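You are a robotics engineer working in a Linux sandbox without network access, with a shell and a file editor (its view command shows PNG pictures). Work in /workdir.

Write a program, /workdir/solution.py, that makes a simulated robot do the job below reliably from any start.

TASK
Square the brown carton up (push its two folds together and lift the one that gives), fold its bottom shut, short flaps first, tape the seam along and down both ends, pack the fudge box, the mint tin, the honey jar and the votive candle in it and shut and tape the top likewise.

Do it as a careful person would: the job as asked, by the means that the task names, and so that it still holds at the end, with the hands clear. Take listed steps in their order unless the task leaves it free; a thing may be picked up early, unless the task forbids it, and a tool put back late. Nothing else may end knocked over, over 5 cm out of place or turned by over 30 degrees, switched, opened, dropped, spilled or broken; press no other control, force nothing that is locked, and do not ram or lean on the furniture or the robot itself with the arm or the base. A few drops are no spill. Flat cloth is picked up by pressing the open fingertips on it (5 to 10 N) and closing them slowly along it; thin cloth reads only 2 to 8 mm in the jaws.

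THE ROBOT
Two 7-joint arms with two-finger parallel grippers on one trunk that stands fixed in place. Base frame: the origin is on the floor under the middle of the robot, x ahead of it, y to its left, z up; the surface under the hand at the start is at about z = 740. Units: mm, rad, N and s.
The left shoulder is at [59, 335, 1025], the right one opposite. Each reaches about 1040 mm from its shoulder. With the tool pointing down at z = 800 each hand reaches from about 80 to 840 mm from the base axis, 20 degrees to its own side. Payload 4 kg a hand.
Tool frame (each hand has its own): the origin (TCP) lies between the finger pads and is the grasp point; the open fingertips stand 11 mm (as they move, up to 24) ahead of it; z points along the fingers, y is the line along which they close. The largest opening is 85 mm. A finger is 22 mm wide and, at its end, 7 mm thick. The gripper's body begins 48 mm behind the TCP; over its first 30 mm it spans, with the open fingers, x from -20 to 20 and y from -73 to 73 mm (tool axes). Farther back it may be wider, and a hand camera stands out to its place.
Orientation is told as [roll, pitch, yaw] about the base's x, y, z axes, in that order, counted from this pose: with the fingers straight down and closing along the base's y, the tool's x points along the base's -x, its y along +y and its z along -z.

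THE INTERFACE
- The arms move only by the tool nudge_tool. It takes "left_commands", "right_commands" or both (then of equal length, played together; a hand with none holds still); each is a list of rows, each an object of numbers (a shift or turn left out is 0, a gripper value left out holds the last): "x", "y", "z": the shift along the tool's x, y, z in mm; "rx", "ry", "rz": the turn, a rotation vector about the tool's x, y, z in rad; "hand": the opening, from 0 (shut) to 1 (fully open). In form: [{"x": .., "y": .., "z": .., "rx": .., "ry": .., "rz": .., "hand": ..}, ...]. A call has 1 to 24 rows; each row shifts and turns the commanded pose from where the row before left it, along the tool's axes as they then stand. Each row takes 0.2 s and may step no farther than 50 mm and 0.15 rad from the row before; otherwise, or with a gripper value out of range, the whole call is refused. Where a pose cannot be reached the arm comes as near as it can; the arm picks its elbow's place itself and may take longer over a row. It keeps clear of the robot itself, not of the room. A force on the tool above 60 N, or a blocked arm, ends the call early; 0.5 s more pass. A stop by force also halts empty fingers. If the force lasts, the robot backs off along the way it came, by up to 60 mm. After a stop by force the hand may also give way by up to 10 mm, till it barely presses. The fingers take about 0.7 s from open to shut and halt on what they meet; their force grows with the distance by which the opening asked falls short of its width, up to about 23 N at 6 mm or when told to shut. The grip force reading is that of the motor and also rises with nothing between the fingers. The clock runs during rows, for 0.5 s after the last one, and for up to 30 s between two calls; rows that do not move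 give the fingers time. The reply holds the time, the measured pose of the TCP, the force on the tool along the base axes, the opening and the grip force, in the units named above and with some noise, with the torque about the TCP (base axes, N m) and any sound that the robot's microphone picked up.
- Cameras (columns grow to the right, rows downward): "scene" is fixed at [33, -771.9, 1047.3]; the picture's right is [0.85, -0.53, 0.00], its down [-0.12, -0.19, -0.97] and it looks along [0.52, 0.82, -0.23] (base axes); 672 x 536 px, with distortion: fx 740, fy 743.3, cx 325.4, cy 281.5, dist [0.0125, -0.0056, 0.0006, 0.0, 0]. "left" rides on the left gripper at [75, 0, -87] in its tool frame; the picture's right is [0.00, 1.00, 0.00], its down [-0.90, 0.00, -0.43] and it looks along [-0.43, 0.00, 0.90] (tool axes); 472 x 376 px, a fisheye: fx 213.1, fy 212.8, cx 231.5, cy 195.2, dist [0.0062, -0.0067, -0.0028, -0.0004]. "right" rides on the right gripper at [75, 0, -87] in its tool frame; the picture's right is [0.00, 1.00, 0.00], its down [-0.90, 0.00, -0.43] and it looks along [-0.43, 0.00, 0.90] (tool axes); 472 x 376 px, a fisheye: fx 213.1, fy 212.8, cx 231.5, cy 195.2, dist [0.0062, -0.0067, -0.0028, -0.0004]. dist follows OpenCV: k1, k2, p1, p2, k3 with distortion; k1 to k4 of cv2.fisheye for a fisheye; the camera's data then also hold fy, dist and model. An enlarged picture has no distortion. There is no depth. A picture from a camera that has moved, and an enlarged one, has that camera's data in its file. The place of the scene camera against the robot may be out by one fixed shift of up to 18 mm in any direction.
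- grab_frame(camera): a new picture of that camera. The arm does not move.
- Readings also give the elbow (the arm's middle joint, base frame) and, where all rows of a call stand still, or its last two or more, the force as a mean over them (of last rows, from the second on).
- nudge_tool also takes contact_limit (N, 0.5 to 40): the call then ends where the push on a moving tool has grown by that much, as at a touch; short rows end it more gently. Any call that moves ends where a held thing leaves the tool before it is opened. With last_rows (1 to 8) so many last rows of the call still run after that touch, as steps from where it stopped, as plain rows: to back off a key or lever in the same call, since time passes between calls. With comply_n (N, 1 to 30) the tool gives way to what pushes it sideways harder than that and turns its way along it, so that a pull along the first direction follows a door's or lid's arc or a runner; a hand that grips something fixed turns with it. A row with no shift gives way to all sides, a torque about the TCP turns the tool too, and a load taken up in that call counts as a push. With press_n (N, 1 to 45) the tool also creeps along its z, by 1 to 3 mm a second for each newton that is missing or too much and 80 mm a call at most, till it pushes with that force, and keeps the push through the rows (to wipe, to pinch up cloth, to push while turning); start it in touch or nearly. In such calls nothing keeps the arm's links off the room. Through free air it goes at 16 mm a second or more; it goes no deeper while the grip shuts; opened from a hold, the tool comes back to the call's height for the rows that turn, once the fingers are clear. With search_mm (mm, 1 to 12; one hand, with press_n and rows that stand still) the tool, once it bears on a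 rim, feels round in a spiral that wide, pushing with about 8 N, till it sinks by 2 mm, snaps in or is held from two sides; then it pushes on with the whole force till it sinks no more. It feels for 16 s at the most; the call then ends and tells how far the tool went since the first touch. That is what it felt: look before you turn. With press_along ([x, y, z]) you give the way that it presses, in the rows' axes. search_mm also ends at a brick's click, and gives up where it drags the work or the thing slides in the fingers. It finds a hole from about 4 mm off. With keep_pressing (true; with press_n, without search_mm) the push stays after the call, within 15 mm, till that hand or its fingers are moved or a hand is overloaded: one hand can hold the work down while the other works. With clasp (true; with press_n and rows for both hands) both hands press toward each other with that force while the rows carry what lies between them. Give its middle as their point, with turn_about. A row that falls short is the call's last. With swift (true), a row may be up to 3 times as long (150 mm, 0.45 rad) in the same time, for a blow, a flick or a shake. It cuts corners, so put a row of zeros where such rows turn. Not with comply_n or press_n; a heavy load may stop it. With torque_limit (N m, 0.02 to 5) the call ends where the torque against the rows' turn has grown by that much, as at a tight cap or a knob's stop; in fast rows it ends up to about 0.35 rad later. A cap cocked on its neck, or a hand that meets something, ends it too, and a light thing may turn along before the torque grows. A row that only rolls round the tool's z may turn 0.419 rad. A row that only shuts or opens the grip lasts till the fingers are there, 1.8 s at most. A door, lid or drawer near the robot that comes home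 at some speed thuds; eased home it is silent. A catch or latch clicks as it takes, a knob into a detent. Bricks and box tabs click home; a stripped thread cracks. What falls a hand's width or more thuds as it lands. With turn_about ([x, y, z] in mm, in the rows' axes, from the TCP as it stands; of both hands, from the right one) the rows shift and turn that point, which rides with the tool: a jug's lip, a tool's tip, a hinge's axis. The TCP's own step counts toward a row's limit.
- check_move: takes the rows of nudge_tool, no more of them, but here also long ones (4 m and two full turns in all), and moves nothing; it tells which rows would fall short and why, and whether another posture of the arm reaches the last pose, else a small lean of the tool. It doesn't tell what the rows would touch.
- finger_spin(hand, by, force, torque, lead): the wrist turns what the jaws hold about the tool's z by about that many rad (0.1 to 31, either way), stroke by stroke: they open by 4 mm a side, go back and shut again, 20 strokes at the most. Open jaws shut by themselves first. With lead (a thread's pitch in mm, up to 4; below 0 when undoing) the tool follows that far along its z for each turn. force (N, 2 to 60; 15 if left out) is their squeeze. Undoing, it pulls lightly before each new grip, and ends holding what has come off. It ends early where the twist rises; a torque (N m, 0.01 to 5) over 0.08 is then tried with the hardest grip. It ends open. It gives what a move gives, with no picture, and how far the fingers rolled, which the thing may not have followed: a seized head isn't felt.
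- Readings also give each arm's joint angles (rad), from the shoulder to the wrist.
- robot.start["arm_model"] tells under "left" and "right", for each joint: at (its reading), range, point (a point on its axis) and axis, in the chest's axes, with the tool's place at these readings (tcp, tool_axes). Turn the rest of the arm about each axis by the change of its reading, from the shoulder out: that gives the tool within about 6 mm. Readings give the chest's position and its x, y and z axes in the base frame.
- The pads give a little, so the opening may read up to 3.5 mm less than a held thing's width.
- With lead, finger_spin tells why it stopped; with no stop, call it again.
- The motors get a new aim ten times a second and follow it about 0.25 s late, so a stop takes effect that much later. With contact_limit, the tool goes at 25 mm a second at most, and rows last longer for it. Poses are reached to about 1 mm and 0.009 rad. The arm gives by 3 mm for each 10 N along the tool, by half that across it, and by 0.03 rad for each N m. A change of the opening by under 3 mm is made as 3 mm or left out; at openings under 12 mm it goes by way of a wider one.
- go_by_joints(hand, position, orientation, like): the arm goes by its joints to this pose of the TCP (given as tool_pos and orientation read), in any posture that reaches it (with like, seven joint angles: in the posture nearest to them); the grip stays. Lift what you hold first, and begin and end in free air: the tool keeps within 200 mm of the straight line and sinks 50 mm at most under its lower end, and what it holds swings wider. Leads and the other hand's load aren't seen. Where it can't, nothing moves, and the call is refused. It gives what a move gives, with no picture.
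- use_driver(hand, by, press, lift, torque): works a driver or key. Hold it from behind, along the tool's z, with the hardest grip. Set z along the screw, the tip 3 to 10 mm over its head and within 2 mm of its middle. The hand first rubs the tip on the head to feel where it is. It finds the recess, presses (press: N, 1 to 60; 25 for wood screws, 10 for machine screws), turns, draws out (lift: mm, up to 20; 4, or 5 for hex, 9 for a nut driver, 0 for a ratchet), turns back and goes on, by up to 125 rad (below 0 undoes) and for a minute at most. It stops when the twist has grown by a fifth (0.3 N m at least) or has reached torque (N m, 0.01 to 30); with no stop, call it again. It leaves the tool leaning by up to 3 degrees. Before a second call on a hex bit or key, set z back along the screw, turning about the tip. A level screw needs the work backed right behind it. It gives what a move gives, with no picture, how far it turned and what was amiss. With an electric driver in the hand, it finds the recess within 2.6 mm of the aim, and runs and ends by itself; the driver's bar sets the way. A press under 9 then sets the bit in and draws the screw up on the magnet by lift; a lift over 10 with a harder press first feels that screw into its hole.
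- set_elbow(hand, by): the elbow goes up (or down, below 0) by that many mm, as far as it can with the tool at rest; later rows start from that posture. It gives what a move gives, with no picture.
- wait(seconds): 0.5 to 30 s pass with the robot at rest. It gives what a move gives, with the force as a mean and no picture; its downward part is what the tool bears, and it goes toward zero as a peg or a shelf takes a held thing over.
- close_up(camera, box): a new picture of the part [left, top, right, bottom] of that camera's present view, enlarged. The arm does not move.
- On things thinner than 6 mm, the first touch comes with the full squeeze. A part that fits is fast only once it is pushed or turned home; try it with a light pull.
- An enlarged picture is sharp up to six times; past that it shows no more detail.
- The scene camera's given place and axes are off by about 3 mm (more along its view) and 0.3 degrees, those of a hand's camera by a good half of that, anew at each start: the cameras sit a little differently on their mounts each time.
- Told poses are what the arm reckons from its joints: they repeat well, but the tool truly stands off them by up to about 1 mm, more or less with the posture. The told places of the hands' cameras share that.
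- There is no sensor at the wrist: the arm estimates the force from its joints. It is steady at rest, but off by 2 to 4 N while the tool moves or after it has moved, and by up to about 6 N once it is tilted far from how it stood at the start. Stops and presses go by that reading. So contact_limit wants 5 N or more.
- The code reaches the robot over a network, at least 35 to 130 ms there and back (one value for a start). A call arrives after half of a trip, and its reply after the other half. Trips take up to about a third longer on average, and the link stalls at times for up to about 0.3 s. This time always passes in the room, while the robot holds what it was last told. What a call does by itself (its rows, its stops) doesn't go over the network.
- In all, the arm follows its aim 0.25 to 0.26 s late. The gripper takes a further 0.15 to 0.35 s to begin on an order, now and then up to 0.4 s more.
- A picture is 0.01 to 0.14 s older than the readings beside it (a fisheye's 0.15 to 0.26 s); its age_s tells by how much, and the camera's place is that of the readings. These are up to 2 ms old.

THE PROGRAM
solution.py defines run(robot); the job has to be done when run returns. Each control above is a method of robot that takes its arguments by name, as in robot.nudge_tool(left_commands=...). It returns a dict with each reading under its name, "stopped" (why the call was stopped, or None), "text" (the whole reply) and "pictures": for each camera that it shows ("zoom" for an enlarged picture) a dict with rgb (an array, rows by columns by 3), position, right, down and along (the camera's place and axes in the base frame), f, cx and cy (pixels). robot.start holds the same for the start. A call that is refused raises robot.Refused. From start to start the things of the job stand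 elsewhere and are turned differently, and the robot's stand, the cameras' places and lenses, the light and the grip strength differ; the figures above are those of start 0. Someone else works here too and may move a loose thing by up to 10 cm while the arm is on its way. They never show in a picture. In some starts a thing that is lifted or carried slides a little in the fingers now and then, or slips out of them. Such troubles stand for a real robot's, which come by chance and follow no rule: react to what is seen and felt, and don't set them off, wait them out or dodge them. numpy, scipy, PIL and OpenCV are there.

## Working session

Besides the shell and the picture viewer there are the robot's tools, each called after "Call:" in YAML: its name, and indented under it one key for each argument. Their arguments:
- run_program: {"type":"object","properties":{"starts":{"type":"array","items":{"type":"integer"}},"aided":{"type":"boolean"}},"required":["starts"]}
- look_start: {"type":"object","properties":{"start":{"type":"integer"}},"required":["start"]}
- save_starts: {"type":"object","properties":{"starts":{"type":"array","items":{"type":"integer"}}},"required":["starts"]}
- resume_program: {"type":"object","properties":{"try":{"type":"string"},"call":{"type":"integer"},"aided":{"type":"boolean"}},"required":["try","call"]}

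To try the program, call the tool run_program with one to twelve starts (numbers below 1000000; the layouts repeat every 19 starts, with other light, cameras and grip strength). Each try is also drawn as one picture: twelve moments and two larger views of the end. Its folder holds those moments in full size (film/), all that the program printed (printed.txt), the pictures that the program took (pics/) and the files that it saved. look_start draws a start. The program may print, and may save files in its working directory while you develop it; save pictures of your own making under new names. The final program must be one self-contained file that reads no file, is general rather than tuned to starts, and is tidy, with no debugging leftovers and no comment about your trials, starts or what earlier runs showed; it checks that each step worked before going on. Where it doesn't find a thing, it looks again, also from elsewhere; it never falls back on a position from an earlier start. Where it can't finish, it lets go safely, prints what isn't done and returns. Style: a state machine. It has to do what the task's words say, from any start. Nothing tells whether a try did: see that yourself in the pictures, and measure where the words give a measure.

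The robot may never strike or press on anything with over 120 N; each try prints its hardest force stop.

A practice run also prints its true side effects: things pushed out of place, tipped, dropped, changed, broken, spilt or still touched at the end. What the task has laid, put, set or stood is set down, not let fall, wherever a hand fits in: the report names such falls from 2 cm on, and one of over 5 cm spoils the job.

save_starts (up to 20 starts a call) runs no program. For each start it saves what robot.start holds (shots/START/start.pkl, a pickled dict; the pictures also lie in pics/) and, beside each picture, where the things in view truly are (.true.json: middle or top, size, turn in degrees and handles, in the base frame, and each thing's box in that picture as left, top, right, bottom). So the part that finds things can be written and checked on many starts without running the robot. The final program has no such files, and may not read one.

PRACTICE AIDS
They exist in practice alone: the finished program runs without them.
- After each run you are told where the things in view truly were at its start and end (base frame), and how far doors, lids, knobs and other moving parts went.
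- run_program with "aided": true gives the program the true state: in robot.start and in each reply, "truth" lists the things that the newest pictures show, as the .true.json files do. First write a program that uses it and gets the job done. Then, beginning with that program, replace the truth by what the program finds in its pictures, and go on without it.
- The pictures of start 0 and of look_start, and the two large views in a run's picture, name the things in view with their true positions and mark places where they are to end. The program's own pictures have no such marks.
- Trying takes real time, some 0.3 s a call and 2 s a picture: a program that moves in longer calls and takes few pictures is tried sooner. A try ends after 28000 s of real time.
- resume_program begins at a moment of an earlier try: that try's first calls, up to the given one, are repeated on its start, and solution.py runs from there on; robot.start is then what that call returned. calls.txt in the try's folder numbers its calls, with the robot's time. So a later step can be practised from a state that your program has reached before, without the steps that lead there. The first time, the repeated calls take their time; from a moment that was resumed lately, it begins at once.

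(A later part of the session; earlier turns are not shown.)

Call:
run_program:
  starts: [240,251,252,253,254,255,256,257,258,259,260,261]
  aided: false

```text
start 240: the program ran to its end; ended at 924 s after 499 calls; force stops 0; side effects: none; picture: runs/107_start240/film.png
truly, at the start (base frame, mm): brown carton middle [538.0, -158.0, 742.0], turned -90.0 degrees; fudge box middle [675.0, 30.0, 755.0], turned -12.0 degrees; brown carton inside top [493.0, -158.0, 818.0], turned -90.0 degrees; mint tin middle [417.0, 68.0, 752.0], turned -161.0 degrees; honey jar middle [363.0, -56.0, 761.0], turned 69.0 degrees; votive candle middle [446.0, 232.0, 759.0], turned -146.0 degrees; brown carton back bottom flap middle [448.0, -308.0, 751.0], turned to 0.0 degrees (shut 90.0, open 0.0); brown carton back wall middle [537.0, -308.0, 751.0], turned to 178.0 degrees (shut 90.0, open 0.0); brown carton right bottom flap middle [452.0, -343.0, 744.0], turned to -0.0 degrees (shut 90.0, open 0.0); brown carton front bottom flap middle [449.0, -158.0, 742.0], turned to 0.0 degrees (shut 90.0, open 0.0); brown carton left bottom flap middle [453.0, -123.0, 748.0], turned to 0.0 degrees (shut 90.0, open 0.0); brown carton back top flap middle [626.0, -309.0, 751.0], turned to 0.0 degrees (shut 90.0, open 0.0); brown carton left wall middle [538.0, -123.0, 748.0], turned to 2.0 degrees (shut 90.0, open 0.0); brown carton front top flap middle [627.0, -159.0, 742.0], turned to 0.0 degrees (shut 90.0, open 0.0); brown carton left top flap middle [623.0, -124.0, 748.0], turned to 0.0 degrees (shut 90.0, open 0.0); green tape gun middle [513.0, -517.0, 769.0], turned 8.0 degrees
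truly, at the end (base frame, mm): brown carton middle [516.0, -255.0, 792.0], turned -88.0 degrees; green tape gun middle [527.0, -514.0, 769.0], turned 9.0 degrees; brown carton right top flap middle [440.0, -334.0, 839.0], turned to 90.6 degrees (shut 90.0, open 0.0); brown carton left top flap middle [439.0, -186.0, 837.0], turned to 92.6 degrees (shut 90.0, open 0.0); brown carton right wall middle [442.0, -372.0, 792.0], turned to 87.5 degrees (shut 90.0, open 0.0); brown carton left wall middle [436.0, -148.0, 792.0], turned to 87.5 degrees (shut 90.0, open 0.0); brown carton back top flap middle [401.0, -264.0, 843.0], turned to 90.2 degrees (shut 90.0, open 0.0); brown carton front top flap middle [478.0, -256.0, 843.0], turned to 90.4 degrees (shut 90.0, open 0.0)
truly, parts that move: brown carton back bottom flap turns from 90 (shut) to 0 (open) degrees: 0 at the start, 0 to 90.4 on the way, 90 at the end; brown carton back wall turns from 90 (shut) to 0 (open) degrees: 178 at the start, 45 to 178 on the way, 92.5 at the end; brown carton right bottom flap turns from 90 (shut) to 0 (open) degrees: -0 at the start, -0 to 153.5 on the way, 89.7 at the end; brown carton front bottom flap turns from 90 (shut) to 0 (open) degrees: 0 at the start, 0 to 90.4 on the way, 90 at the end; brown carton left bottom flap turns from 90 (shut) to 0 (open) degrees: 0 at the start, 0 to 153.3 on the way, 89.7 at the end; brown carton back top flap turns from 90 (shut) to 0 (open) degrees: 0 at the start, 0 to 90.4 on the way, 90.2 at the end; brown carton left wall turns from 90 (shut) to 0 (open) degrees: 2 at the start, 2 to 135 on the way, 87.5 at the end; brown carton front top flap turns from 90 (shut) to 0 (open) degrees: 0 at the start, -0.6 to 90.4 on the way, 90.4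 at the end
stand_up (bottom): the carton is not where the hands expect it
stand_up (bottom): the carton is not where the hands expect it
check_tape (bottom): the tape does not lie on the left end
pack (top): the mint tin has been moved
The carton is packed and taped.

start 251: the program ran to its end; ended at 692 s after 404 calls; force stops 8, the hardest at 62 N; side effects: none; picture: runs/107_start251/film.png
truly, at the start (base frame, mm): brown carton middle [374.0, -35.0, 742.0], turned -92.0 degrees; fudge box middle [603.0, 212.0, 755.0], turned 156.0 degrees; brown carton inside top [330.0, -33.0, 818.0], turned -92.0 degrees; mint tin middle [361.0, 170.0, 752.0], turned -12.0 degrees; honey jar middle [269.0, 194.0, 761.0], turned -107.0 degrees; votive candle middle [381.0, 281.0, 759.0], turned 18.0 degrees; leaflet middle [671.0, -88.0, 873.0], turned -92.0 degrees; brown carton back top flap middle [458.0, -188.0, 751.0], turned to 0.0 degrees (shut 90.0, open 0.0); brown carton front top flap middle [463.0, -38.0, 742.0], turned to 0.0 degrees (shut 90.0, open 0.0); brown carton back wall middle [369.0, -185.0, 751.0], turned to 178.0 degrees (shut 90.0, open 0.0); brown carton left top flap middle [460.0, -3.0, 748.0], turned to 0.0 degrees (shut 90.0, open 0.0); brown carton left wall middle [375.0, 0.0, 748.0], turned to 2.0 degrees (shut 90.0, open 0.0); green tape gun middle [415.0, -397.0, 769.0], turned -4.0 degrees; brown carton back bottom flap middle [281.0, -182.0, 751.0], turned to 0.0 degrees (shut 90.0, open 0.0); brown carton front bottom flap middle [286.0, -32.0, 742.0], turned to 0.0 degrees (shut 90.0, open 0.0); brown carton left bottom flap middle [291.0, 3.0, 748.0], turned to 0.0 degrees (shut 90.0, open 0.0)
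truly, at the end (base frame, mm): brown carton middle [346.0, -178.0, 866.0], turned -88.0 degrees; fudge box middle [603.0, 212.0, 755.0], turned 156.0 degrees; brown carton inside top [423.0, -175.0, 911.0], turned -88.0 degrees; mint tin middle [361.0, 170.0, 752.0], turned -12.0 degrees; honey jar middle [269.0, 194.0, 761.0], turned -107.0 degrees; votive candle middle [381.0, 281.0, 759.0], turned 18.0 degrees; brown carton right bottom flap middle [427.0, -252.0, 911.0], turned to 92.6 degrees (shut 90.0, open 0.0); brown carton right wall middle [426.0, -290.0, 866.0], turned to 87.5 degrees (shut 90.0, open 0.0); brown carton back bottom flap middle [461.0, -180.0, 917.0], turned to 90.3 degrees (shut 90.0, open 0.0); brown carton front bottom flap middle [384.0, -176.0, 917.0], turned to 90.6 degrees (shut 90.0, open 0.0); brown carton back wall middle [500.0, -179.0, 866.0], turned to 92.5 degrees (shut 90.0, open 0.0); brown carton left bottom flap middle [419.0, -104.0, 907.0], turned to 99.2 degrees (shut 90.0, open 0.0); brown carton right top flap middle [426.0, -289.0, 782.0], turned to 1.1 degrees (shut 90.0, open 0.0); green tape gun middle [517.0, -332.0, 769.0], turned -5.0 degrees; brown carton left wall middle [419.0, -66.0, 866.0], turned to 87.5 degrees (shut 90.0, open 0.0); brown carton front top flap middle [347.0, -178.0, 778.0], turned to 1.0 degrees (shut 90.0, open 0.0)
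truly, parts that move: brown carton back top flap turns from 90 (shut) to 0 (open) degrees: 0 at the start, 0 to 9 on the way, 1.4 at the end; brown carton front top flap turns from 90 (shut) to 0 (open) degrees: 0 at the start, -1.9 to 1 on the way, 1 at the end; brown carton back wall turns from 90 (shut) to 0 (open) degrees: 178 at the start, 45 to 178 on the way, 92.5 at the end; brown carton left top flap turns from 90 (shut) to 0 (open) degrees: 0 at the start, 0 to 0 on the way, 0 at the end; brown carton left wall turns from 90 (shut) to 0 (open) degrees: 2 at the start, 2 to 135 on the way, 87.5 at the end; brown carton back bottom flap turns from 90 (shut) to 0 (open) degrees: 0 at the start, 0 to 90.4 on the way, 90.3 at the end; brown carton front bottom flap turns from 90 (shut) to 0 (open) degrees: 0 at the start, 0 to 90.6 on the way, 90.6 at the end; brown carton left bottom flap turns from 90 (shut) to 0 (open) degrees: 0 at the start, 0 to 150.2 on the way, 99.2 at the end
tape (bottom): the tape gun slipped out of the right hand
spot_gun (bottom): the tape gun does not lie where it did
flip_gun (bottom): stopped in row 9 (right hand): the force on the tool passed its limit at 60 N (the readings are from after the stop); the commanded pose is now the measured one
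spot_gun (bottom): the tape gun does not lie where it did
flip_gun (bottom): stopped in row 9 (right hand): the force on the tool passed its limit at 60 N (the readings are from after the stop); the commanded pose is now the measured one
spot_gun (bottom): the tape gun does not lie where it did
flip_gun (bottom): stopped in row 9 (right hand): the force on the tool passed its limit at 60 N (the readings are from after the stop); the commanded pose is now the measured one
spot_gun (bottom): the tape gun does not lie where it did
flip_gun (bottom): stopped in row 9 (right hand): the force on the tool passed its limit at 60 N (the readings are from after the stop); the commanded pose is now the measured one
spot_gun (bottom): the tape gun does not lie where it did
flip_gun (bottom): stopped in row 9 (right hand): the force on the tool passed its limit at 60 N (the readings are from after the stop); the commanded pose is now the measured one
spot_gun (bottom): the tape gun does not lie where it did
flip_gun (bottom): stopped in row 9 (right hand): the force on the tool passed its limit at 60 N (the readings are from after the stop); the commanded pose is now the measured one
spot_gun (bottom): the tape gun does not lie where it did
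flip_gun (bottom): stopped in row 9 (right hand): the force on the tool passed its limit at 62 N (the readings are from after the stop); the commanded pose is now the measured one
spot_gun (bottom): the tape gun does not lie where it did
flip_gun (bottom): stopped in row 9 (right hand): the force on the tool passed its limit at 61 N (the readings are from after the stop); the commanded pose is now the measured one
spot_gun (bottom): the tape gun does not lie where it did
Not done: turn the carton over, pack the fudge box, pack the mint tin, pack the honey jar, pack the votive candle, fold the top shut, tape the top

start 252: the program ran to its end; ended at 723 s after 375 calls; force stops 0; side effects: none; picture: runs/107_start252/film.png
truly, at the start (base frame, mm): brown carton middle [417.0, -267.0, 742.0], turned -86.0 degrees; fudge box middle [464.0, -42.0, 755.0], turned 66.0 degrees; brown carton inside top [372.0, -270.0, 818.0], turned -86.0 degrees; mint tin middle [452.0, 122.0, 752.0], turned -136.0 degrees; honey jar middle [294.0, -90.0, 761.0], turned 102.0 degrees; votive candle middle [295.0, 16.0, 759.0], turned 15.0 degrees; green tape gun middle [454.0, -636.0, 769.0], turned 5.0 degrees; brown carton right wall middle [430.0, -452.0, 744.0], turned to 2.0 degrees (shut 90.0, open 0.0); brown carton back wall middle [427.0, -417.0, 751.0], turned to 178.0 degrees (shut 90.0, open 0.0); brown carton right top flap middle [514.0, -446.0, 744.0], turned to -0.0 degrees (shut 90.0, open 0.0); brown carton back top flap middle [516.0, -411.0, 751.0], turned to 0.0 degrees (shut 90.0, open 0.0); brown carton right bottom flap middle [345.0, -458.0, 744.0], turned to -0.0 degrees (shut 90.0, open 0.0); brown carton back bottom flap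 middle [339.0, -423.0, 751.0], turned to 0.0 degrees (shut 90.0, open 0.0); brown carton front top flap middle [505.0, -261.0, 742.0], turned to 0.0 degrees (shut 90.0, open 0.0); leaflet middle [748.0, -205.0, 873.0], turned -80.0 degrees; brown carton front bottom flap middle [328.0, -273.0, 742.0], turned to 0.0 degrees (shut 90.0, open 0.0)
truly, at the end (base frame, mm): brown carton middle [531.0, -246.0, 792.0], turned -92.0 degrees; green tape gun middle [459.0, -640.0, 769.0], turned 5.0 degrees; brown carton right top flap middle [451.0, -320.0, 839.0], turned to 90.6 degrees (shut 90.0, open 0.0); brown carton left top flap middle [458.0, -173.0, 839.0], turned to 90.8 degrees (shut 90.0, open 0.0); brown carton right wall middle [451.0, -359.0, 792.0], turned to 87.4 degrees (shut 90.0, open 0.0); brown carton left wall middle [457.0, -135.0, 792.0], turned to 87.4 degrees (shut 90.0, open 0.0); brown carton back top flap middle [416.0, -249.0, 843.0], turned to 90.2 degrees (shut 90.0, open 0.0); brown carton front top flap middle [493.0, -245.0, 843.0], turned to 90.3 degrees (shut 90.0, open 0.0)
truly, parts that move: brown carton right wall turns from 90 (shut) to 0 (open) degrees: 2 at the start, 2 to 135 on the way, 87.4 at the end; brown carton back wall turns from 90 (shut) to 0 (open) degrees: 178 at the start, 45 to 178 on the way, 92.6 at the end; brown carton right top flap turns from 90 (shut) to 0 (open) degrees: -0 at the start, -0 to 150.5 on the way, 90.6 at the end; brown carton back top flap turns from 90 (shut) to 0 (open) degrees: 0 at the start, 0 to 90.4 on the way, 90.2 at the end; brown carton right bottom flap turns from 90 (shut) to 0 (open) degrees: -0 at the start, -0 to 152.7 on the way, 89.7 at the end; brown carton back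 bottom flap turns from 90 (shut) to 0 (open) degrees: 0 at the start, 0 to 90.4 on the way, 90 at the end; brown carton front top flap turns from 90 (shut) to 0 (open) degrees: 0 at the start, -1.5 to 90.3 on the way, 90.3 at the end; brown carton front bottom flap turns from 90 (shut) to 0 (open) degrees: 0 at the start, 0 to 90.3 on the way, 90 at the end
The carton is packed and taped.

start 253: the program ran to its end; ended at 659 s after 350 calls; force stops 0; side effects: none; picture: runs/107_start253/film.png
truly, at the start (base frame, mm): brown carton middle [435.0, -125.0, 742.0], turned -90.0 degrees; fudge box middle [465.0, 105.0, 755.0], turned -112.0 degrees; brown carton inside top [390.0, -125.0, 818.0], turned -90.0 degrees; mint tin middle [608.0, -8.0, 752.0], turned -43.0 degrees; honey jar middle [637.0, 164.0, 761.0], turned -59.0 degrees; votive candle middle [367.0, 227.0, 759.0], turned -26.0 degrees; brown carton back wall middle [435.0, -275.0, 751.0], turned to 178.0 degrees (shut 90.0, open 0.0); brown carton left top flap middle [520.0, -90.0, 748.0], turned to 0.0 degrees (shut 90.0, open 0.0); brown carton left wall middle [435.0, -90.0, 748.0], turned to 2.0 degrees (shut 90.0, open 0.0); brown carton back bottom flap middle [346.0, -275.0, 751.0], turned to 0.0 degrees (shut 90.0, open 0.0); brown carton front bottom flap middle [346.0, -125.0, 742.0], turned to 0.0 degrees (shut 90.0, open 0.0); brown carton left bottom flap middle [350.0, -90.0, 748.0], turned to 0.0 degrees (shut 90.0, open 0.0); brown carton back top flap middle [524.0, -275.0, 751.0], turned to 0.0 degrees (shut 90.0, open 0.0); brown carton front top flap middle [524.0, -125.0, 742.0], turned to 0.0 degrees (shut 90.0, open 0.0); brown carton right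 wall middle [435.0, -310.0, 744.0], turned to 2.0 degrees (shut 90.0, open 0.0); brown carton right bottom flap middle [350.0, -310.0, 744.0], turned to -0.0 degrees (shut 90.0, open 0.0)
truly, at the end (base frame, mm): brown carton middle [525.0, -194.0, 792.0], turned -89.0 degrees; green tape gun middle [444.0, -539.0, 769.0], turned 10.0 degrees; brown carton left top flap middle [448.0, -124.0, 839.0], turned to 90.6 degrees (shut 90.0, open 0.0); brown carton right top flap middle [447.0, -272.0, 839.0], turned to 90.6 degrees (shut 90.0, open 0.0); brown carton left wall middle [446.0, -86.0, 792.0], turned to 87.4 degrees (shut 90.0, open 0.0); brown carton right wall middle [449.0, -310.0, 792.0], turned to 87.4 degrees (shut 90.0, open 0.0); brown carton back top flap middle [409.0, -202.0, 843.0], turned to 90.2 degrees (shut 90.0, open 0.0); brown carton front top flap middle [486.0, -194.0, 843.0], turned to 90.3 degrees (shut 90.0, open 0.0)
truly, parts that move: brown carton back wall turns from 90 (shut) to 0 (open) degrees: 178 at the start, 45 to 178 on the way, 92.6 at the end; brown carton left top flap turns from 90 (shut) to 0 (open) degrees: 0 at the start, 0 to 150.6 on the way, 90.6 at the end; brown carton left wall turns from 90 (shut) to 0 (open) degrees: 2 at the start, 2 to 135 on the way, 87.4 at the end; brown carton back bottom flap turns from 90 (shut) to 0 (open) degrees: 0 at the start, 0 to 90.4 on the way, 90 at the end; brown carton front bottom flap turns from 90 (shut) to 0 (open) degrees: 0 at the start, 0 to 90.3 on the way, 90 at the end; brown carton left bottom flap turns from 90 (shut) to 0 (open) degrees: 0 at the start, 0 to 151.2 on the way, 89.7 at the end; brown carton back top flap turns from 90 (shut) to 0 (open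) degrees: 0 at the start, 0 to 90.4 on the way, 90.2 at the end; brown carton front top flap turns from 90 (shut) to 0 (open) degrees: 0 at the start, 0 to 90.3 on the way, 90.3 at the end
The carton is packed and taped.

start 254: the program ran to its end; ended at 725 s after 390 calls; force stops 0; side effects: none; picture: runs/107_start254/film.png
truly, at the start (base frame, mm): brown carton middle [502.0, -146.0, 742.0], turned -113.0 degrees; fudge box middle [540.0, 170.0, 755.0], turned 110.0 degrees; brown carton inside top [461.0, -129.0, 818.0], turned -113.0 degrees; mint tin middle [455.0, 71.0, 752.0], turned -73.0 degrees; honey jar middle [565.0, 45.0, 761.0], turned 3.0 degrees; votive candle middle [656.0, 103.0, 759.0], turned 38.0 degrees; brown carton back wall middle [444.0, -284.0, 751.0], turned to 178.0 degrees (shut 90.0, open 0.0); brown carton back top flap middle [525.0, -319.0, 751.0], turned to 0.0 degrees (shut 90.0, open 0.0); brown carton back bottom flap middle [362.0, -249.0, 751.0], turned to 0.0 degrees (shut 90.0, open 0.0); brown carton right bottom flap middle [352.0, -283.0, 744.0], turned to -0.0 degrees (shut 90.0, open 0.0); brown carton front top flap middle [584.0, -181.0, 742.0], turned to 0.0 degrees (shut 90.0, open 0.0); brown carton left wall middle [516.0, -114.0, 748.0], turned to 2.0 degrees (shut 90.0, open 0.0); brown carton left top flap middle [594.0, -147.0, 748.0], turned to 0.0 degrees (shut 90.0, open 0.0); brown carton front bottom flap middle [421.0, -111.0, 742.0], turned to 0.0 degrees (shut 90.0, open 0.0); brown carton left bottom flap middle [438.0, -81.0, 748.0], turned to 0.0 degrees (shut 90.0, open 0.0); leaflet middle [854.0, -205.0, 873.0], turned -88.0 degrees
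truly, at the end (base frame, mm): brown carton middle [517.0, -192.0, 792.0], turned -89.0 degrees; brown carton right top flap middle [441.0, -271.0, 839.0], turned to 90.7 degrees (shut 90.0, open 0.0); brown carton left top flap middle [440.0, -124.0, 837.0], turned to 93.3 degrees (shut 90.0, open 0.0); brown carton right wall middle [443.0, -309.0, 792.0], turned to 87.5 degrees (shut 90.0, open 0.0); brown carton left wall middle [438.0, -86.0, 792.0], turned to 87.5 degrees (shut 90.0, open 0.0); green tape gun middle [563.0, -683.0, 769.0], turned 28.0 degrees; brown carton back top flap middle [402.0, -202.0, 843.0], turned to 90.2 degrees (shut 90.0, open 0.0); brown carton front top flap middle [479.0, -193.0, 843.0], turned to 90.4 degrees (shut 90.0, open 0.0); brown carton back wall middle [364.0, -203.0, 792.0], turned to 92.5 degrees (shut 90.0, open 0.0)
truly, parts that move: brown carton back wall turns from 90 (shut) to 0 (open) degrees: 178 at the start, 45 to 178 on the way, 92.5 at the end; brown carton back top flap turns from 90 (shut) to 0 (open) degrees: 0 at the start, 0 to 90.4 on the way, 90.2 at the end; brown carton back bottom flap turns from 90 (shut) to 0 (open) degrees: 0 at the start, 0 to 90.4 on the way, 90 at the end; brown carton right bottom flap turns from 90 (shut) to 0 (open) degrees: -0 at the start, -0 to 152.6 on the way, 89.7 at the end; brown carton front top flap turns from 90 (shut) to 0 (open) degrees: 0 at the start, 0 to 90.4 on the way, 90.4 at the end; brown carton left wall turns from 90 (shut) to 0 (open) degrees: 2 at the start, 2 to 135 on the way, 87.5 at the end; brown carton left top flap turns from 90 (shut) to 0 (open) degrees: 0 at the start, 0 to 155.1 on the way, 93.3 at the end; brown carton front bottom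 flap turns from 90 (shut) to 0 (open) degrees: 0 at the start, 0 to 90.4 on the way, 90 at the end
pack (top): the fudge box has been moved
The carton is packed and taped.

start 255: the program ran to its end; ended at 814 s after 440 calls; force stops 0; side effects: none; picture: runs/107_start255/film.png
truly, at the start (base frame, mm): brown carton middle [385.0, -75.0, 742.0], turned -90.0 degrees; fudge box middle [570.0, 153.0, 755.0], turned -160.0 degrees; brown carton inside top [340.0, -75.0, 818.0], turned -90.0 degrees; mint tin middle [381.0, 174.0, 752.0], turned -168.0 degrees; honey jar middle [494.0, 275.0, 761.0], turned 158.0 degrees; votive candle middle [243.0, 197.0, 759.0], turned -108.0 degrees; brown carton back top flap middle [474.0, -225.0, 751.0], turned to 0.0 degrees (shut 90.0, open 0.0); brown carton back wall middle [385.0, -225.0, 751.0], turned to 178.0 degrees (shut 90.0, open 0.0); brown carton front top flap middle [474.0, -75.0, 742.0], turned to 0.0 degrees (shut 90.0, open 0.0); brown carton left top flap middle [470.0, -40.0, 748.0], turned to 0.0 degrees (shut 90.0, open 0.0); brown carton left wall middle [385.0, -40.0, 748.0], turned to 2.0 degrees (shut 90.0, open 0.0); brown carton back bottom flap middle [296.0, -225.0, 751.0], turned to 0.0 degrees (shut 90.0, open 0.0); brown carton front bottom flap middle [296.0, -75.0, 742.0], turned to 0.0 degrees (shut 90.0, open 0.0); brown carton left bottom flap middle [300.0, -40.0, 748.0], turned to 0.0 degrees (shut 90.0, open 0.0); leaflet middle [729.0, -150.0, 873.0], turned -90.0 degrees; green tape gun middle [389.0, -491.0, 769.0], turned 10.0 degrees
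truly, at the end (base frame, mm): brown carton middle [520.0, -193.0, 792.0], turned -89.0 degrees; green tape gun middle [403.0, -489.0, 769.0], turned 10.0 degrees; brown carton right top flap middle [444.0, -272.0, 839.0], turned to 90.6 degrees (shut 90.0, open 0.0); brown carton left top flap middle [443.0, -125.0, 838.0], turned to 92.1 degrees (shut 90.0, open 0.0); brown carton left wall middle [440.0, -87.0, 792.0], turned to 87.4 degrees (shut 90.0, open 0.0); brown carton right wall middle [446.0, -310.0, 792.0], turned to 87.4 degrees (shut 90.0, open 0.0); brown carton back top flap middle [405.0, -203.0, 843.0], turned to 90.2 degrees (shut 90.0, open 0.0); brown carton front top flap middle [482.0, -194.0, 843.0], turned to 90.4 degrees (shut 90.0, open 0.0); brown carton back wall middle [367.0, -204.0, 792.0], turned to 92.6 degrees (shut 90.0, open 0.0)
truly, parts that move: brown carton back top flap turns from 90 (shut) to 0 (open) degrees: 0 at the start, 0 to 90.3 on the way, 90.2 at the end; brown carton back wall turns from 90 (shut) to 0 (open) degrees: 178 at the start, 45 to 178 on the way, 92.6 at the end; brown carton front top flap turns from 90 (shut) to 0 (open) degrees: 0 at the start, -0.2 to 90.4 on the way, 90.4 at the end; brown carton left top flap turns from 90 (shut) to 0 (open) degrees: 0 at the start, 0 to 153 on the way, 92.1 at the end; brown carton left wall turns from 90 (shut) to 0 (open) degrees: 2 at the start, 2 to 135 on the way, 87.4 at the end; brown carton back bottom flap turns from 90 (shut) to 0 (open) degrees: 0 at the start, 0 to 90.4 on the way, 90 at the end; brown carton front bottom flap turns from 90 (shut) to 0 (open) degrees: 0 at the start, 0 to 90.3 on the way, 90 at the end; brown carton left bottom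 flap turns from 90 (shut) to 0 (open) degrees: 0 at the start, 0 to 151.2 on the way, 89.7 at the end
pack (top): the mint tin slipped out of the left hand
pack (top): the votive candle has been moved
The carton is packed and taped.

start 256: the program ran to its end; ended at 809 s after 429 calls; force stops 0; side effects: none; picture: runs/107_start256/film.png
truly, at the start (base frame, mm): brown carton middle [566.0, 84.0, 742.0], turned -95.0 degrees; fudge box middle [519.0, 400.0, 755.0], turned -129.0 degrees; brown carton inside top [522.0, 88.0, 818.0], turned -95.0 degrees; mint tin middle [371.0, 146.0, 752.0], turned 138.0 degrees; honey jar middle [661.0, 246.0, 761.0], turned 72.0 degrees; votive candle middle [583.0, 252.0, 759.0], turned 179.0 degrees; brown carton back bottom flap middle [465.0, -58.0, 751.0], turned to 0.0 degrees (shut 90.0, open 0.0); brown carton right bottom flap middle [466.0, -94.0, 744.0], turned to -0.0 degrees (shut 90.0, open 0.0); brown carton back wall middle [554.0, -66.0, 751.0], turned to 178.0 degrees (shut 90.0, open 0.0); brown carton front bottom flap middle [478.0, 91.0, 742.0], turned to 0.0 degrees (shut 90.0, open 0.0); brown carton left bottom flap middle [484.0, 126.0, 748.0], turned to 0.0 degrees (shut 90.0, open 0.0); brown carton left wall middle [569.0, 119.0, 748.0], turned to 2.0 degrees (shut 90.0, open 0.0); brown carton back top flap middle [642.0, -73.0, 751.0], turned to 0.0 degrees (shut 90.0, open 0.0); brown carton left top flap middle [654.0, 112.0, 748.0], turned to 0.0 degrees (shut 90.0, open 0.0); brown carton front top flap middle [655.0, 77.0, 742.0], turned to 0.0 degrees (shut 90.0, open 0.0)
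truly, at the end (base frame, mm): brown carton middle [510.0, -166.0, 792.0], turned -89.0 degrees; brown carton left top flap middle [433.0, -97.0, 839.0], turned to 90.6 degrees (shut 90.0, open 0.0); brown carton right top flap middle [433.0, -245.0, 839.0], turned to 90.8 degrees (shut 90.0, open 0.0); brown carton left wall middle [430.0, -59.0, 792.0], turned to 87.4 degrees (shut 90.0, open 0.0); brown carton right wall middle [436.0, -283.0, 792.0], turned to 87.4 degrees (shut 90.0, open 0.0); green tape gun middle [551.0, -400.0, 769.0], turned 23.0 degrees; brown carton back top flap middle [394.0, -175.0, 843.0], turned to 90.2 degrees (shut 90.0, open 0.0); brown carton front top flap middle [472.0, -167.0, 843.0], turned to 90.3 degrees (shut 90.0, open 0.0)
truly, parts that move: brown carton back bottom flap turns from 90 (shut) to 0 (open) degrees: 0 at the start, 0 to 90.4 on the way, 90 at the end; brown carton right bottom flap turns from 90 (shut) to 0 (open) degrees: -0 at the start, -0 to 153.6 on the way, 89.7 at the end; brown carton back wall turns from 90 (shut) to 0 (open) degrees: 178 at the start, 45 to 178 on the way, 92.6 at the end; brown carton front bottom flap turns from 90 (shut) to 0 (open) degrees: 0 at the start, 0 to 90.3 on the way, 90 at the end; brown carton left bottom flap turns from 90 (shut) to 0 (open) degrees: 0 at the start, -0.1 to 150.6 on the way, 89.7 at the end; brown carton left wall turns from 90 (shut) to 0 (open) degrees: 2 at the start, 2 to 135 on the way, 87.4 at the end; brown carton back top flap turns from 90 (shut) to 0 (open) degrees: 0 at the start, 0 to 90.3 on the way, 90.2 at the end; brown carton left top flap turns from 90 (shut) to 0 (open) degrees: 0 at the start, -0.1 to 150.5 on the way, 90.6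 at the end
pack (top): the fudge box slipped out of the left hand
pack (top): the fudge box is not where it was
pack (top): the fudge box cannot be grasped where it lies
The carton is packed and taped.

start 257: the program ran to its end; ended at 901 s after 478 calls; force stops 0; side effects: none; picture: runs/107_start257/film.png
truly, at the start (base frame, mm): brown carton middle [494.0, -64.0, 742.0], turned -96.0 degrees; fudge box middle [671.0, 163.0, 755.0], turned -94.0 degrees; brown carton inside top [450.0, -59.0, 818.0], turned -96.0 degrees; mint tin middle [508.0, 191.0, 752.0], turned 98.0 degrees; honey jar middle [660.0, 296.0, 761.0], turned 48.0 degrees; votive candle middle [502.0, 307.0, 759.0], turned 74.0 degrees; brown carton back wall middle [478.0, -213.0, 751.0], turned to 178.0 degrees (shut 90.0, open 0.0); brown carton back top flap middle [566.0, -222.0, 751.0], turned to 0.0 degrees (shut 90.0, open 0.0); brown carton front top flap middle [582.0, -73.0, 742.0], turned to 0.0 degrees (shut 90.0, open 0.0); brown carton left wall middle [498.0, -29.0, 748.0], turned to 2.0 degrees (shut 90.0, open 0.0); brown carton left top flap middle [582.0, -38.0, 748.0], turned to 0.0 degrees (shut 90.0, open 0.0); brown carton back bottom flap middle [390.0, -204.0, 751.0], turned to 0.0 degrees (shut 90.0, open 0.0); brown carton front bottom flap middle [406.0, -55.0, 742.0], turned to 0.0 degrees (shut 90.0, open 0.0); brown carton left bottom flap middle [413.0, -20.0, 748.0], turned to 0.0 degrees (shut 90.0, open 0.0); green tape gun middle [573.0, -411.0, 769.0], turned -6.0 degrees; leaflet middle [853.0, 1.0, 873.0], turned -87.0 degrees
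truly, at the end (base frame, mm): brown carton middle [515.0, -183.0, 792.0], turned -88.0 degrees; brown carton left top flap middle [437.0, -116.0, 839.0], turned to 90.3 degrees (shut 90.0, open 0.0); brown carton right top flap middle [440.0, -263.0, 839.0], turned to 90.7 degrees (shut 90.0, open 0.0); brown carton left wall middle [434.0, -78.0, 792.0], turned to 87.5 degrees (shut 90.0, open 0.0); brown carton right wall middle [443.0, -301.0, 792.0], turned to 87.5 degrees (shut 90.0, open 0.0); green tape gun middle [580.0, -413.0, 769.0], turned -6.0 degrees; brown carton back top flap middle [400.0, -194.0, 843.0], turned to 90.1 degrees (shut 90.0, open 0.0); brown carton front top flap middle [477.0, -185.0, 843.0], turned to 90.3 degrees (shut 90.0, open 0.0)
truly, parts that move: brown carton back wall turns from 90 (shut) to 0 (open) degrees: 178 at the start, 45 to 178 on the way, 92.5 at the end; brown carton back top flap turns from 90 (shut) to 0 (open) degrees: 0 at the start, -0.2 to 90.3 on the way, 90.1 at the end; brown carton front top flap turns from 90 (shut) to 0 (open) degrees: 0 at the start, 0 to 90.3 on the way, 90.3 at the end; brown carton left wall turns from 90 (shut) to 0 (open) degrees: 2 at the start, 2 to 135 on the way, 87.5 at the end; brown carton left top flap turns from 90 (shut) to 0 (open) degrees: 0 at the start, 0 to 149.9 on the way, 90.3 at the end; brown carton back bottom flap turns from 90 (shut) to 0 (open) degrees: 0 at the start, 0 to 90.4 on the way, 90 at the end; brown carton front bottom flap turns from 90 (shut) to 0 (open) degrees: 0 at the start, 0 to 90.4 on the way, 90 at the end; brown carton left bottom flap turns from 90 (shut) to 0 (open) degrees: 0 at the start, 0 to 152.3 on the way, 89.7 at the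 end
tape (bottom): the tape gun slipped out of the right hand
tape (top): the tape gun slipped out of the right hand
spot_gun (top): the tape gun does not lie where it did
The carton is packed and taped.

start 258: the program ran to its end; ended at 723 s after 373 calls; force stops 0; side effects: none; picture: runs/107_start258/film.png
truly, at the start (base frame, mm): brown carton middle [345.0, -185.0, 742.0], turned -77.0 degrees; fudge box middle [286.0, 29.0, 755.0], turned -17.0 degrees; brown carton inside top [302.0, -195.0, 818.0], turned -77.0 degrees; mint tin middle [517.0, 77.0, 752.0], turned -99.0 degrees; honey jar middle [345.0, 124.0, 761.0], turned -25.0 degrees; votive candle middle [482.0, -32.0, 759.0], turned -95.0 degrees; brown carton back top flap middle [466.0, -310.0, 751.0], turned to 0.0 degrees (shut 90.0, open 0.0); brown carton back wall middle [380.0, -331.0, 751.0], turned to 178.0 degrees (shut 90.0, open 0.0); brown carton right top flap middle [471.0, -345.0, 744.0], turned to -0.0 degrees (shut 90.0, open 0.0); brown carton right wall middle [388.0, -365.0, 744.0], turned to 2.0 degrees (shut 90.0, open 0.0); brown carton back bottom flap middle [293.0, -351.0, 751.0], turned to 0.0 degrees (shut 90.0, open 0.0); brown carton right bottom flap middle [305.0, -384.0, 744.0], turned to -0.0 degrees (shut 90.0, open 0.0); green tape gun middle [391.0, -519.0, 769.0], turned -16.0 degrees; brown carton front top flap middle [431.0, -164.0, 742.0], turned to 0.0 degrees (shut 90.0, open 0.0); brown carton left top flap middle [420.0, -131.0, 748.0], turned to 0.0 degrees (shut 90.0, open 0.0); brown carton left wall middle [337.0, -151.0, 748.0], turned to 2.0 degrees (shut 90.0, open 0.0)
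truly, at the end (base frame, mm): brown carton middle [528.0, -235.0, 792.0], turned -90.0 degrees; green tape gun middle [395.0, -521.0, 769.0], turned -16.0 degrees; brown carton right top flap middle [450.0, -312.0, 839.0], turned to 90.6 degrees (shut 90.0, open 0.0); brown carton left top flap middle [453.0, -164.0, 839.0], turned to 90.6 degrees (shut 90.0, open 0.0); brown carton left wall middle [451.0, -126.0, 792.0], turned to 87.5 degrees (shut 90.0, open 0.0); brown carton right wall middle [452.0, -350.0, 792.0], turned to 87.5 degrees (shut 90.0, open 0.0); brown carton back top flap middle [413.0, -241.0, 843.0], turned to 90.2 degrees (shut 90.0, open 0.0); brown carton front top flap middle [490.0, -235.0, 843.0], turned to 90.3 degrees (shut 90.0, open 0.0)
truly, parts that move: brown carton back top flap turns from 90 (shut) to 0 (open) degrees: 0 at the start, 0 to 90.3 on the way, 90.2 at the end; brown carton back wall turns from 90 (shut) to 0 (open) degrees: 178 at the start, 45 to 178 on the way, 92.5 at the end; brown carton right top flap turns from 90 (shut) to 0 (open) degrees: -0 at the start, -0 to 150.5 on the way, 90.6 at the end; brown carton right wall turns from 90 (shut) to 0 (open) degrees: 2 at the start, 2 to 135 on the way, 87.5 at the end; brown carton back bottom flap turns from 90 (shut) to 0 (open) degrees: 0 at the start, 0 to 90.4 on the way, 90 at the end; brown carton right bottom flap turns from 90 (shut) to 0 (open) degrees: -0 at the start, -0 to 153.4 on the way, 89.7 at the end; brown carton front top flap turns from 90 (shut) to 0 (open) degrees: 0 at the start, 0 to 90.4 on the way, 90.3 at the end; brown carton left top flap turns from 90 (shut) to 0 (open) degrees: 0 at the start, 0 to 150.5 on the way, 90.6 at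 the end
The carton is packed and taped.

start 259: the program ran to its end; ended at 691 s after 368 calls; force stops 0; side effects: none; picture: runs/107_start259/film.png
truly, at the start (base frame, mm): brown carton middle [538.0, -159.0, 742.0], turned -90.0 degrees; fudge box middle [675.0, 30.0, 755.0], turned -13.0 degrees; brown carton inside top [493.0, -158.0, 818.0], turned -90.0 degrees; mint tin middle [417.0, 68.0, 752.0], turned -161.0 degrees; honey jar middle [363.0, -56.0, 761.0], turned 69.0 degrees; votive candle middle [446.0, 231.0, 759.0], turned -146.0 degrees; brown carton back wall middle [537.0, -309.0, 751.0], turned to 178.0 degrees (shut 90.0, open 0.0); brown carton back bottom flap middle [448.0, -308.0, 751.0], turned to 0.0 degrees (shut 90.0, open 0.0); brown carton right wall middle [537.0, -344.0, 744.0], turned to 2.0 degrees (shut 90.0, open 0.0); brown carton right bottom flap middle [452.0, -343.0, 744.0], turned to -0.0 degrees (shut 90.0, open 0.0); brown carton back top flap middle [626.0, -309.0, 751.0], turned to 0.0 degrees (shut 90.0, open 0.0); brown carton right top flap middle [622.0, -344.0, 744.0], turned to -0.0 degrees (shut 90.0, open 0.0); brown carton front bottom flap middle [449.0, -158.0, 742.0], turned to 0.0 degrees (shut 90.0, open 0.0); brown carton left wall middle [538.0, -124.0, 748.0], turned to 2.0 degrees (shut 90.0, open 0.0); brown carton left bottom flap middle [453.0, -123.0, 748.0], turned to 0.0 degrees (shut 90.0, open 0.0); brown carton front top flap middle [627.0, -159.0, 742.0], turned to 0.0 degrees (shut 90.0, open 0.0)
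truly, at the end (base frame, mm): brown carton middle [518.0, -254.0, 792.0], turned -89.0 degrees; green tape gun middle [514.0, -516.0, 769.0], turned 8.0 degrees; brown carton right top flap middle [440.0, -332.0, 839.0], turned to 90.2 degrees (shut 90.0, open 0.0); brown carton left top flap middle [441.0, -184.0, 839.0], turned to 90.8 degrees (shut 90.0, open 0.0); brown carton right wall middle [442.0, -370.0, 792.0], turned to 87.5 degrees (shut 90.0, open 0.0); brown carton left wall middle [439.0, -146.0, 792.0], turned to 87.5 degrees (shut 90.0, open 0.0); brown carton back top flap middle [402.0, -262.0, 843.0], turned to 90.2 degrees (shut 90.0, open 0.0); brown carton front top flap middle [479.0, -254.0, 843.0], turned to 90.3 degrees (shut 90.0, open 0.0); brown carton back wall middle [364.0, -262.0, 792.0], turned to 92.5 degrees (shut 90.0, open 0.0)
truly, parts that move: brown carton back wall turns from 90 (shut) to 0 (open) degrees: 178 at the start, 45 to 178 on the way, 92.5 at the end; brown carton back bottom flap turns from 90 (shut) to 0 (open) degrees: 0 at the start, 0 to 90.4 on the way, 90 at the end; brown carton right wall turns from 90 (shut) to 0 (open) degrees: 2 at the start, 2 to 135 on the way, 87.5 at the end; brown carton right bottom flap turns from 90 (shut) to 0 (open) degrees: -0 at the start, -0 to 153.1 on the way, 89.7 at the end; brown carton back top flap turns from 90 (shut) to 0 (open) degrees: 0 at the start, 0 to 90.3 on the way, 90.2 at the end; brown carton right top flap turns from 90 (shut) to 0 (open) degrees: -0 at the start, -0 to 149.9 on the way, 90.2 at the end; brown carton front bottom flap turns from 90 (shut) to 0 (open) degrees: 0 at the start, 0 to 90.4 on the way, 90 at the end; brown carton left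 wall turns from 90 (shut) to 0 (open) degrees: 2 at the start, 2 to 135 on the way, 87.5 at the end
The carton is packed and taped.

start 260: the program ran to its end; ended at 883 s after 463 calls; force stops 0; side effects: none; picture: runs/107_start260/film.png
truly, at the start (base frame, mm): brown carton middle [344.0, -186.0, 742.0], turned -71.0 degrees; fudge box middle [607.0, 204.0, 755.0], turned -28.0 degrees; brown carton inside top [301.0, -200.0, 818.0], turned -71.0 degrees; mint tin middle [345.0, 160.0, 752.0], turned -91.0 degrees; honey jar middle [438.0, 36.0, 761.0], turned -8.0 degrees; votive candle middle [536.0, -82.0, 759.0], turned 161.0 degrees; brown carton back top flap middle [476.0, -299.0, 751.0], turned to 0.0 degrees (shut 90.0, open 0.0); brown carton back wall middle [392.0, -328.0, 751.0], turned to 178.0 degrees (shut 90.0, open 0.0); brown carton right wall middle [403.0, -361.0, 744.0], turned to 2.0 degrees (shut 90.0, open 0.0); leaflet middle [721.0, -124.0, 873.0], turned -98.0 degrees; brown carton back bottom flap middle [307.0, -356.0, 751.0], turned to 0.0 degrees (shut 90.0, open 0.0); brown carton left top flap middle [413.0, -125.0, 748.0], turned to 0.0 degrees (shut 90.0, open 0.0); brown carton right bottom flap middle [322.0, -388.0, 744.0], turned to -0.0 degrees (shut 90.0, open 0.0); brown carton front top flap middle [428.0, -157.0, 742.0], turned to 0.0 degrees (shut 90.0, open 0.0); green tape gun middle [430.0, -526.0, 769.0], turned 24.0 degrees; brown carton left wall middle [332.0, -152.0, 748.0], turned to 2.0 degrees (shut 90.0, open 0.0)
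truly, at the end (base frame, mm): brown carton middle [500.0, -256.0, 792.0], turned -91.0 degrees; green tape gun middle [433.0, -522.0, 769.0], turned 24.0 degrees; brown carton right top flap middle [421.0, -333.0, 839.0], turned to 90.7 degrees (shut 90.0, open 0.0); brown carton left top flap middle [426.0, -185.0, 839.0], turned to 90.4 degrees (shut 90.0, open 0.0); brown carton left wall middle [424.0, -147.0, 792.0], turned to 87.5 degrees (shut 90.0, open 0.0); brown carton right wall middle [422.0, -371.0, 792.0], turned to 87.5 degrees (shut 90.0, open 0.0); brown carton back top flap middle [385.0, -262.0, 843.0], turned to 90.2 degrees (shut 90.0, open 0.0); brown carton front top flap middle [462.0, -256.0, 843.0], turned to 90.3 degrees (shut 90.0, open 0.0)
truly, parts that move: brown carton back top flap turns from 90 (shut) to 0 (open) degrees: 0 at the start, 0 to 90.4 on the way, 90.2 at the end; brown carton back wall turns from 90 (shut) to 0 (open) degrees: 178 at the start, 45 to 178 on the way, 92.5 at the end; brown carton right wall turns from 90 (shut) to 0 (open) degrees: 2 at the start, 2 to 135 on the way, 87.5 at the end; brown carton back bottom flap turns from 90 (shut) to 0 (open) degrees: 0 at the start, 0 to 90.4 on the way, 90 at the end; brown carton left top flap turns from 90 (shut) to 0 (open) degrees: 0 at the start, 0 to 150.3 on the way, 90.4 at the end; brown carton right bottom flap turns from 90 (shut) to 0 (open) degrees: -0 at the start, -0 to 154.1 on the way, 89.7 at the end; brown carton front top flap turns from 90 (shut) to 0 (open) degrees: 0 at the start, -1.3 to 90.3 on the way, 90.3 at the end; brown carton left wall turns from 90 (shut) to 0 (open) degrees: 2 at the start, 2 to 135.1 on the way, 87.5 at the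 end
stand_up (bottom): the carton is not where the hands expect it
check_tape (bottom): the tape does not lie on the left end
The carton is packed and taped.

start 261: the program ran to its end; ended at 779 s after 411 calls; force stops 0; side effects: none; picture: runs/107_start261/film.png
truly, at the start (base frame, mm): brown carton middle [324.0, -93.0, 742.0], turned -72.0 degrees; fudge box middle [590.0, 67.0, 755.0], turned 159.0 degrees; brown carton inside top [281.0, -107.0, 818.0], turned -72.0 degrees; mint tin middle [319.0, 152.0, 752.0], turned 27.0 degrees; honey jar middle [421.0, 113.0, 761.0], turned -176.0 degrees; votive candle middle [372.0, 280.0, 759.0], turned -97.0 degrees; leaflet middle [670.0, -221.0, 873.0], turned -87.0 degrees; brown carton back top flap middle [454.0, -209.0, 751.0], turned to 0.0 degrees (shut 90.0, open 0.0); brown carton back wall middle [370.0, -236.0, 751.0], turned to 178.0 degrees (shut 90.0, open 0.0); brown carton back bottom flap middle [285.0, -263.0, 751.0], turned to 0.0 degrees (shut 90.0, open 0.0); brown carton front top flap middle [408.0, -66.0, 742.0], turned to 0.0 degrees (shut 90.0, open 0.0); brown carton left top flap middle [394.0, -34.0, 748.0], turned to 0.0 degrees (shut 90.0, open 0.0); brown carton left wall middle [313.0, -60.0, 748.0], turned to 2.0 degrees (shut 90.0, open 0.0); brown carton front bottom flap middle [239.0, -121.0, 742.0], turned to 0.0 degrees (shut 90.0, open 0.0); green tape gun middle [415.0, -564.0, 769.0], turned -6.0 degrees; brown carton left bottom flap middle [232.0, -86.0, 748.0], turned to 0.0 degrees (shut 90.0, open 0.0)
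truly, at the end (base frame, mm): brown carton middle [476.0, -206.0, 792.0], turned -90.0 degrees; green tape gun middle [417.0, -567.0, 769.0], turned -7.0 degrees; brown carton right top flap middle [398.0, -283.0, 839.0], turned to 90.6 degrees (shut 90.0, open 0.0); brown carton left top flap middle [400.0, -136.0, 838.0], turned to 92.0 degrees (shut 90.0, open 0.0); brown carton right wall middle [400.0, -321.0, 792.0], turned to 87.4 degrees (shut 90.0, open 0.0); brown carton left wall middle [398.0, -98.0, 792.0], turned to 87.4 degrees (shut 90.0, open 0.0); brown carton back top flap middle [360.0, -213.0, 843.0], turned to 90.2 degrees (shut 90.0, open 0.0); brown carton front top flap middle [438.0, -206.0, 843.0], turned to 90.4 degrees (shut 90.0, open 0.0)
truly, parts that move: brown carton back top flap turns from 90 (shut) to 0 (open) degrees: 0 at the start, 0 to 90.4 on the way, 90.2 at the end; brown carton back wall turns from 90 (shut) to 0 (open) degrees: 178 at the start, 45 to 178 on the way, 92.5 at the end; brown carton back bottom flap turns from 90 (shut) to 0 (open) degrees: 0 at the start, 0 to 90.4 on the way, 90 at the end; brown carton front top flap turns from 90 (shut) to 0 (open) degrees: 0 at the start, 0 to 90.4 on the way, 90.4 at the end; brown carton left top flap turns from 90 (shut) to 0 (open) degrees: 0 at the start, 0 to 152.9 on the way, 92 at the end; brown carton left wall turns from 90 (shut) to 0 (open) degrees: 2 at the start, 2 to 135 on the way, 87.4 at the end; brown carton front bottom flap turns from 90 (shut) to 0 (open) degrees: 0 at the start, 0 to 90.4 on the way, 90 at the end; brown carton left bottom flap turns from 90 (shut) to 0 (open) degrees: 0 at the start, 0 to 152 on the way, 89.7 at the end
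pack (top): the honey jar slipped out of the left hand
The carton is packed and taped.
```

```bash
cd /workdir/dev; python3 chk.py 107 251; cd ..; ls runs/107_start251/ runs/107_start251/film; ls runs/107_start251/pics | grep png | tail -60 | tr '\n' ' '; grep -n "def flip_gun" -B75 -A45 src/d_job.py | cut -d- -f2- | cut -c1-130
```

```text
runs/107_start251/:
calls.txt
film
film.png
pics
printed.txt
solution.py

runs/107_start251/film:
00_0s.png
01_31s.png
02_68s.png
03_90s.png
04_121s.png
05_155s.png
06_226s.png
07_284s.png
08_352s.png
09_440s.png
10_607s.png
11_692s.png
214_right.png 218_right.png 227_right.png 235_left.png 236_right.png 239_left.png 240_right.png 248_right.png 251_right.png 261_right.png 268_left.png 269_right.png 272_left.png 273_right.png 277_right.png 280_right.png 289_right.png 297_left.png 298_right.png 301_left.png 302_right.png 305_right.png 308_right.png 318_right.png 325_left.png 326_right.png 330_left.png 331_right.png 334_right.png 337_right.png 346_right.png 354_left.png 355_right.png 358_left.png 359_right.png 362_right.png 365_right.png 375_right.png 382_left.png 383_right.png 386_left.png 387_right.png 390_left.png 391_right.png 395_left.png 396_right.png 399_right.png 402_right.png 411_right.png 419_left.png 420_right.png 423_left.png 424_right.png 427_left.png 428_right.png 431_left.png 432_right.png 435_right.png 438_right.png 448_right.png         position, axes = self.gun_carried()
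        self.hands.go(right=[(position, self.hands.aim["right"][1]), (position, axes)], spin=7)

    def over_gun(self, lift):
        return self.hands.eased("right", (*self.gun_grasp(0, lift), 55))

    def spot_gun(self):
        """Bring the right hand over the gun till that is seen lying flat where it is expected."""
        hands, self.resume = self.hands, "seek_gun"
        self.gun_rest, self.gun_hold = "flat", MIDDLE_HOLD
        for lift in (160, 230, 160, 195):
            hands.go([self.parked("left")], [self.over_gun(300), self.over_gun(lift)])
            place, rest = find_gun(hands.look("right"), self.gun, 220)
            if rest == "flat":
                before, self.gun = self.gun, place
                if place.close_to(before, 20, 8):
                    return "tape"
            elif rest:
                break
        raise Setback("the tape gun does not lie where it did")

    def seek_gun(self):
        """Look for the gun all over the table, and from nearer at how it rests."""
        for views in self.overviews():
            rough, _ = find_gun(views, self.carton, 650)
            for shift in (110 * Y, -110 * Y, -90 * X) if rough else ():
                place, rest = find_gun(self.look_down(rough.at(0, 0, TABLE) + shift, 380), rough, 150)
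                if not place:
                    continue
                self.gun, self.gun_rest, self.gun_hold = place, rest, MIDDLE_HOLD
                if rest != "flat":
                    return "flip_gun" if rest == "flipped" else "topple_gun"
                self.hands.go(right=[self.over_gun(300)])
                return "tape"
        raise Setback("the tape gun is not found")

    def topple_gun(self):
        """Take the gun that stands on its edge by its roll, bring it into the open and lay it on its plate."""
        hands, self.resume = self.hands, "spot_gun"
        n, _, hub = rested(GUN_ROLL, self.gun_rest)
        side = np.sign(GUN_RESTS[self.gun_rest][0])
        start = Place(*self.gun.at(n, 0, 0)[:2], self.gun.yaw)
        spot = Place(450, self.carton.y - 355, 230 - 90 * side)

        def pose(place, angle=0.0, back=0.0):
            rotation = turn(place.n, -side * angle)
            reach = rotation @ (Z * (hub - TABLE + 36 + back) - side * 24 * place.t)
            return place.at(0, side * 24, TABLE + angle / 5) + reach, rotation @ frame(-Z, -side * place.n)
        hands.go(right=[hands.eased("right", (*pose(start, 0, 230), FULL_OPENING)), pose(start, 0, 60)])
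        self.feel_down("right", pose(start), "beside the tape roll")
        hands.grip("right", 0)
        hands.go(right=[pose(place, 0, 20) for place in (start, Place(spot.x, spot.y, start.yaw), spot)], step=20)
        hands.elbow_to("right")
        hands.go(right=[pose(spot, angle) for angle in range(0, 49, 8)], step=10)
        hands.grip("right", FULL_OPENING)
        hands.go(right=[pose(spot, 48, 55)], step=8)
        hands.go(right=[hands.eased("right", pose(spot, 0, 230))])
        self.gun = Place(*spot.at(-n, side * 75, 0)[:2], spot.yaw)
        return "spot_gun"

    def handle_grasp(self, facing):
        """The waypoint at the resting gun's handle, leaning if it must; facing is 1 for the camera over the roll."""
        things, arm, gun = self.all_but(GUN), self.hands.arms["right"], self.gun

        def pose(tilt, lean):
            axes = turn(gun.n, tilt) @ turn(gun.t, lean) @ frame(-Z, facing * gun.n)
            return self.gun_grasp(0, abs(tilt) / 5)[0], axes, 55

        def cost(angles):
            return arm.strain([pose(*angles)]) + 3 * lack(things.room(*pose(*angles)), 10) + abs(angles[0])
        return pose(*min(product((0, -15, 15), (0, -15, 15, -30, 30)), key=cost))

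    def high_over(self, pose, lift):
        return self.hands.eased("right", (pose[0] + Z * lift, plumb(pose[1])))

558:    def flip_gun(self):
        """Let the gun that lies upside down hang by its handle's end, and lay it on its other face."""
        hands, self.gun_hold, self.resume = self.hands, END_HOLD, "spot_gun"
        pose = self.handle_grasp(1)
        hands.go(right=[self.high_over(pose, 300), raised(pose, 70)])
        self.feel_down("right", pose, "beside the gun's handle")
        self.shut_on_gun()
        hands.go(right=[self.high_over(pose, 380)], step=20)
        self.swing_gun_clear()
        self.return_gun()
        return "spot_gun"

    def feel_down(self, hand, waypoint, where):
        self.hands.true_up()
        if not self.hands.go(**{hand: [waypoint]}, touch=10):
            raise Setback(f"the fingers met something {where}")

    def shut_on_gun(self):
        hands = self.hands
        hands.grip("right", 0)
        if not 15 < hands.opening("right") < 28:
            hands.grip("right", 55)
            raise Setback("the fingers did not shut on the gun's handle")
        hands.load["right"], self.gun_home = GUN, self.gun_home or self.gun

    def take_gun(self):
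        hands, pose = self.hands, self.handle_grasp(-1)
        hands.go(right=[hands.eased("right", raised(pose, 160))])
        for lift in (50, 0):
            self.feel_down("right", raised(pose, lift), "beside the gun's handle")
            place = place_by_handle(hands.look("right"), self.gun)
            if not place or not self.gun.close_to(place, 11, 4):
                raise Setback("the tape gun has been moved")
        self.shut_on_gun()
        hands.go(right=[self.high_over(pose, 150)], step=15)
        hands.go(right=[self.high_over(pose, 360)])

    def untwist_loaded(self):
        """Turn the right upper arm back to its usual posture where it stands upright, so that the gun keeps still."""
        hands, back = self.hands, self.hands.aim["right"]
        upright = hands.arms["right"].shoulder + vec(290, -85, 215), back[1]
        hands.go(right=[upright], step=25)
        hands.elbow_to("right")
        with suppress(self.robot.Refused):
            hands.go_by_joints("right", *upright)
        hands.go(right=[back], step=25)
```

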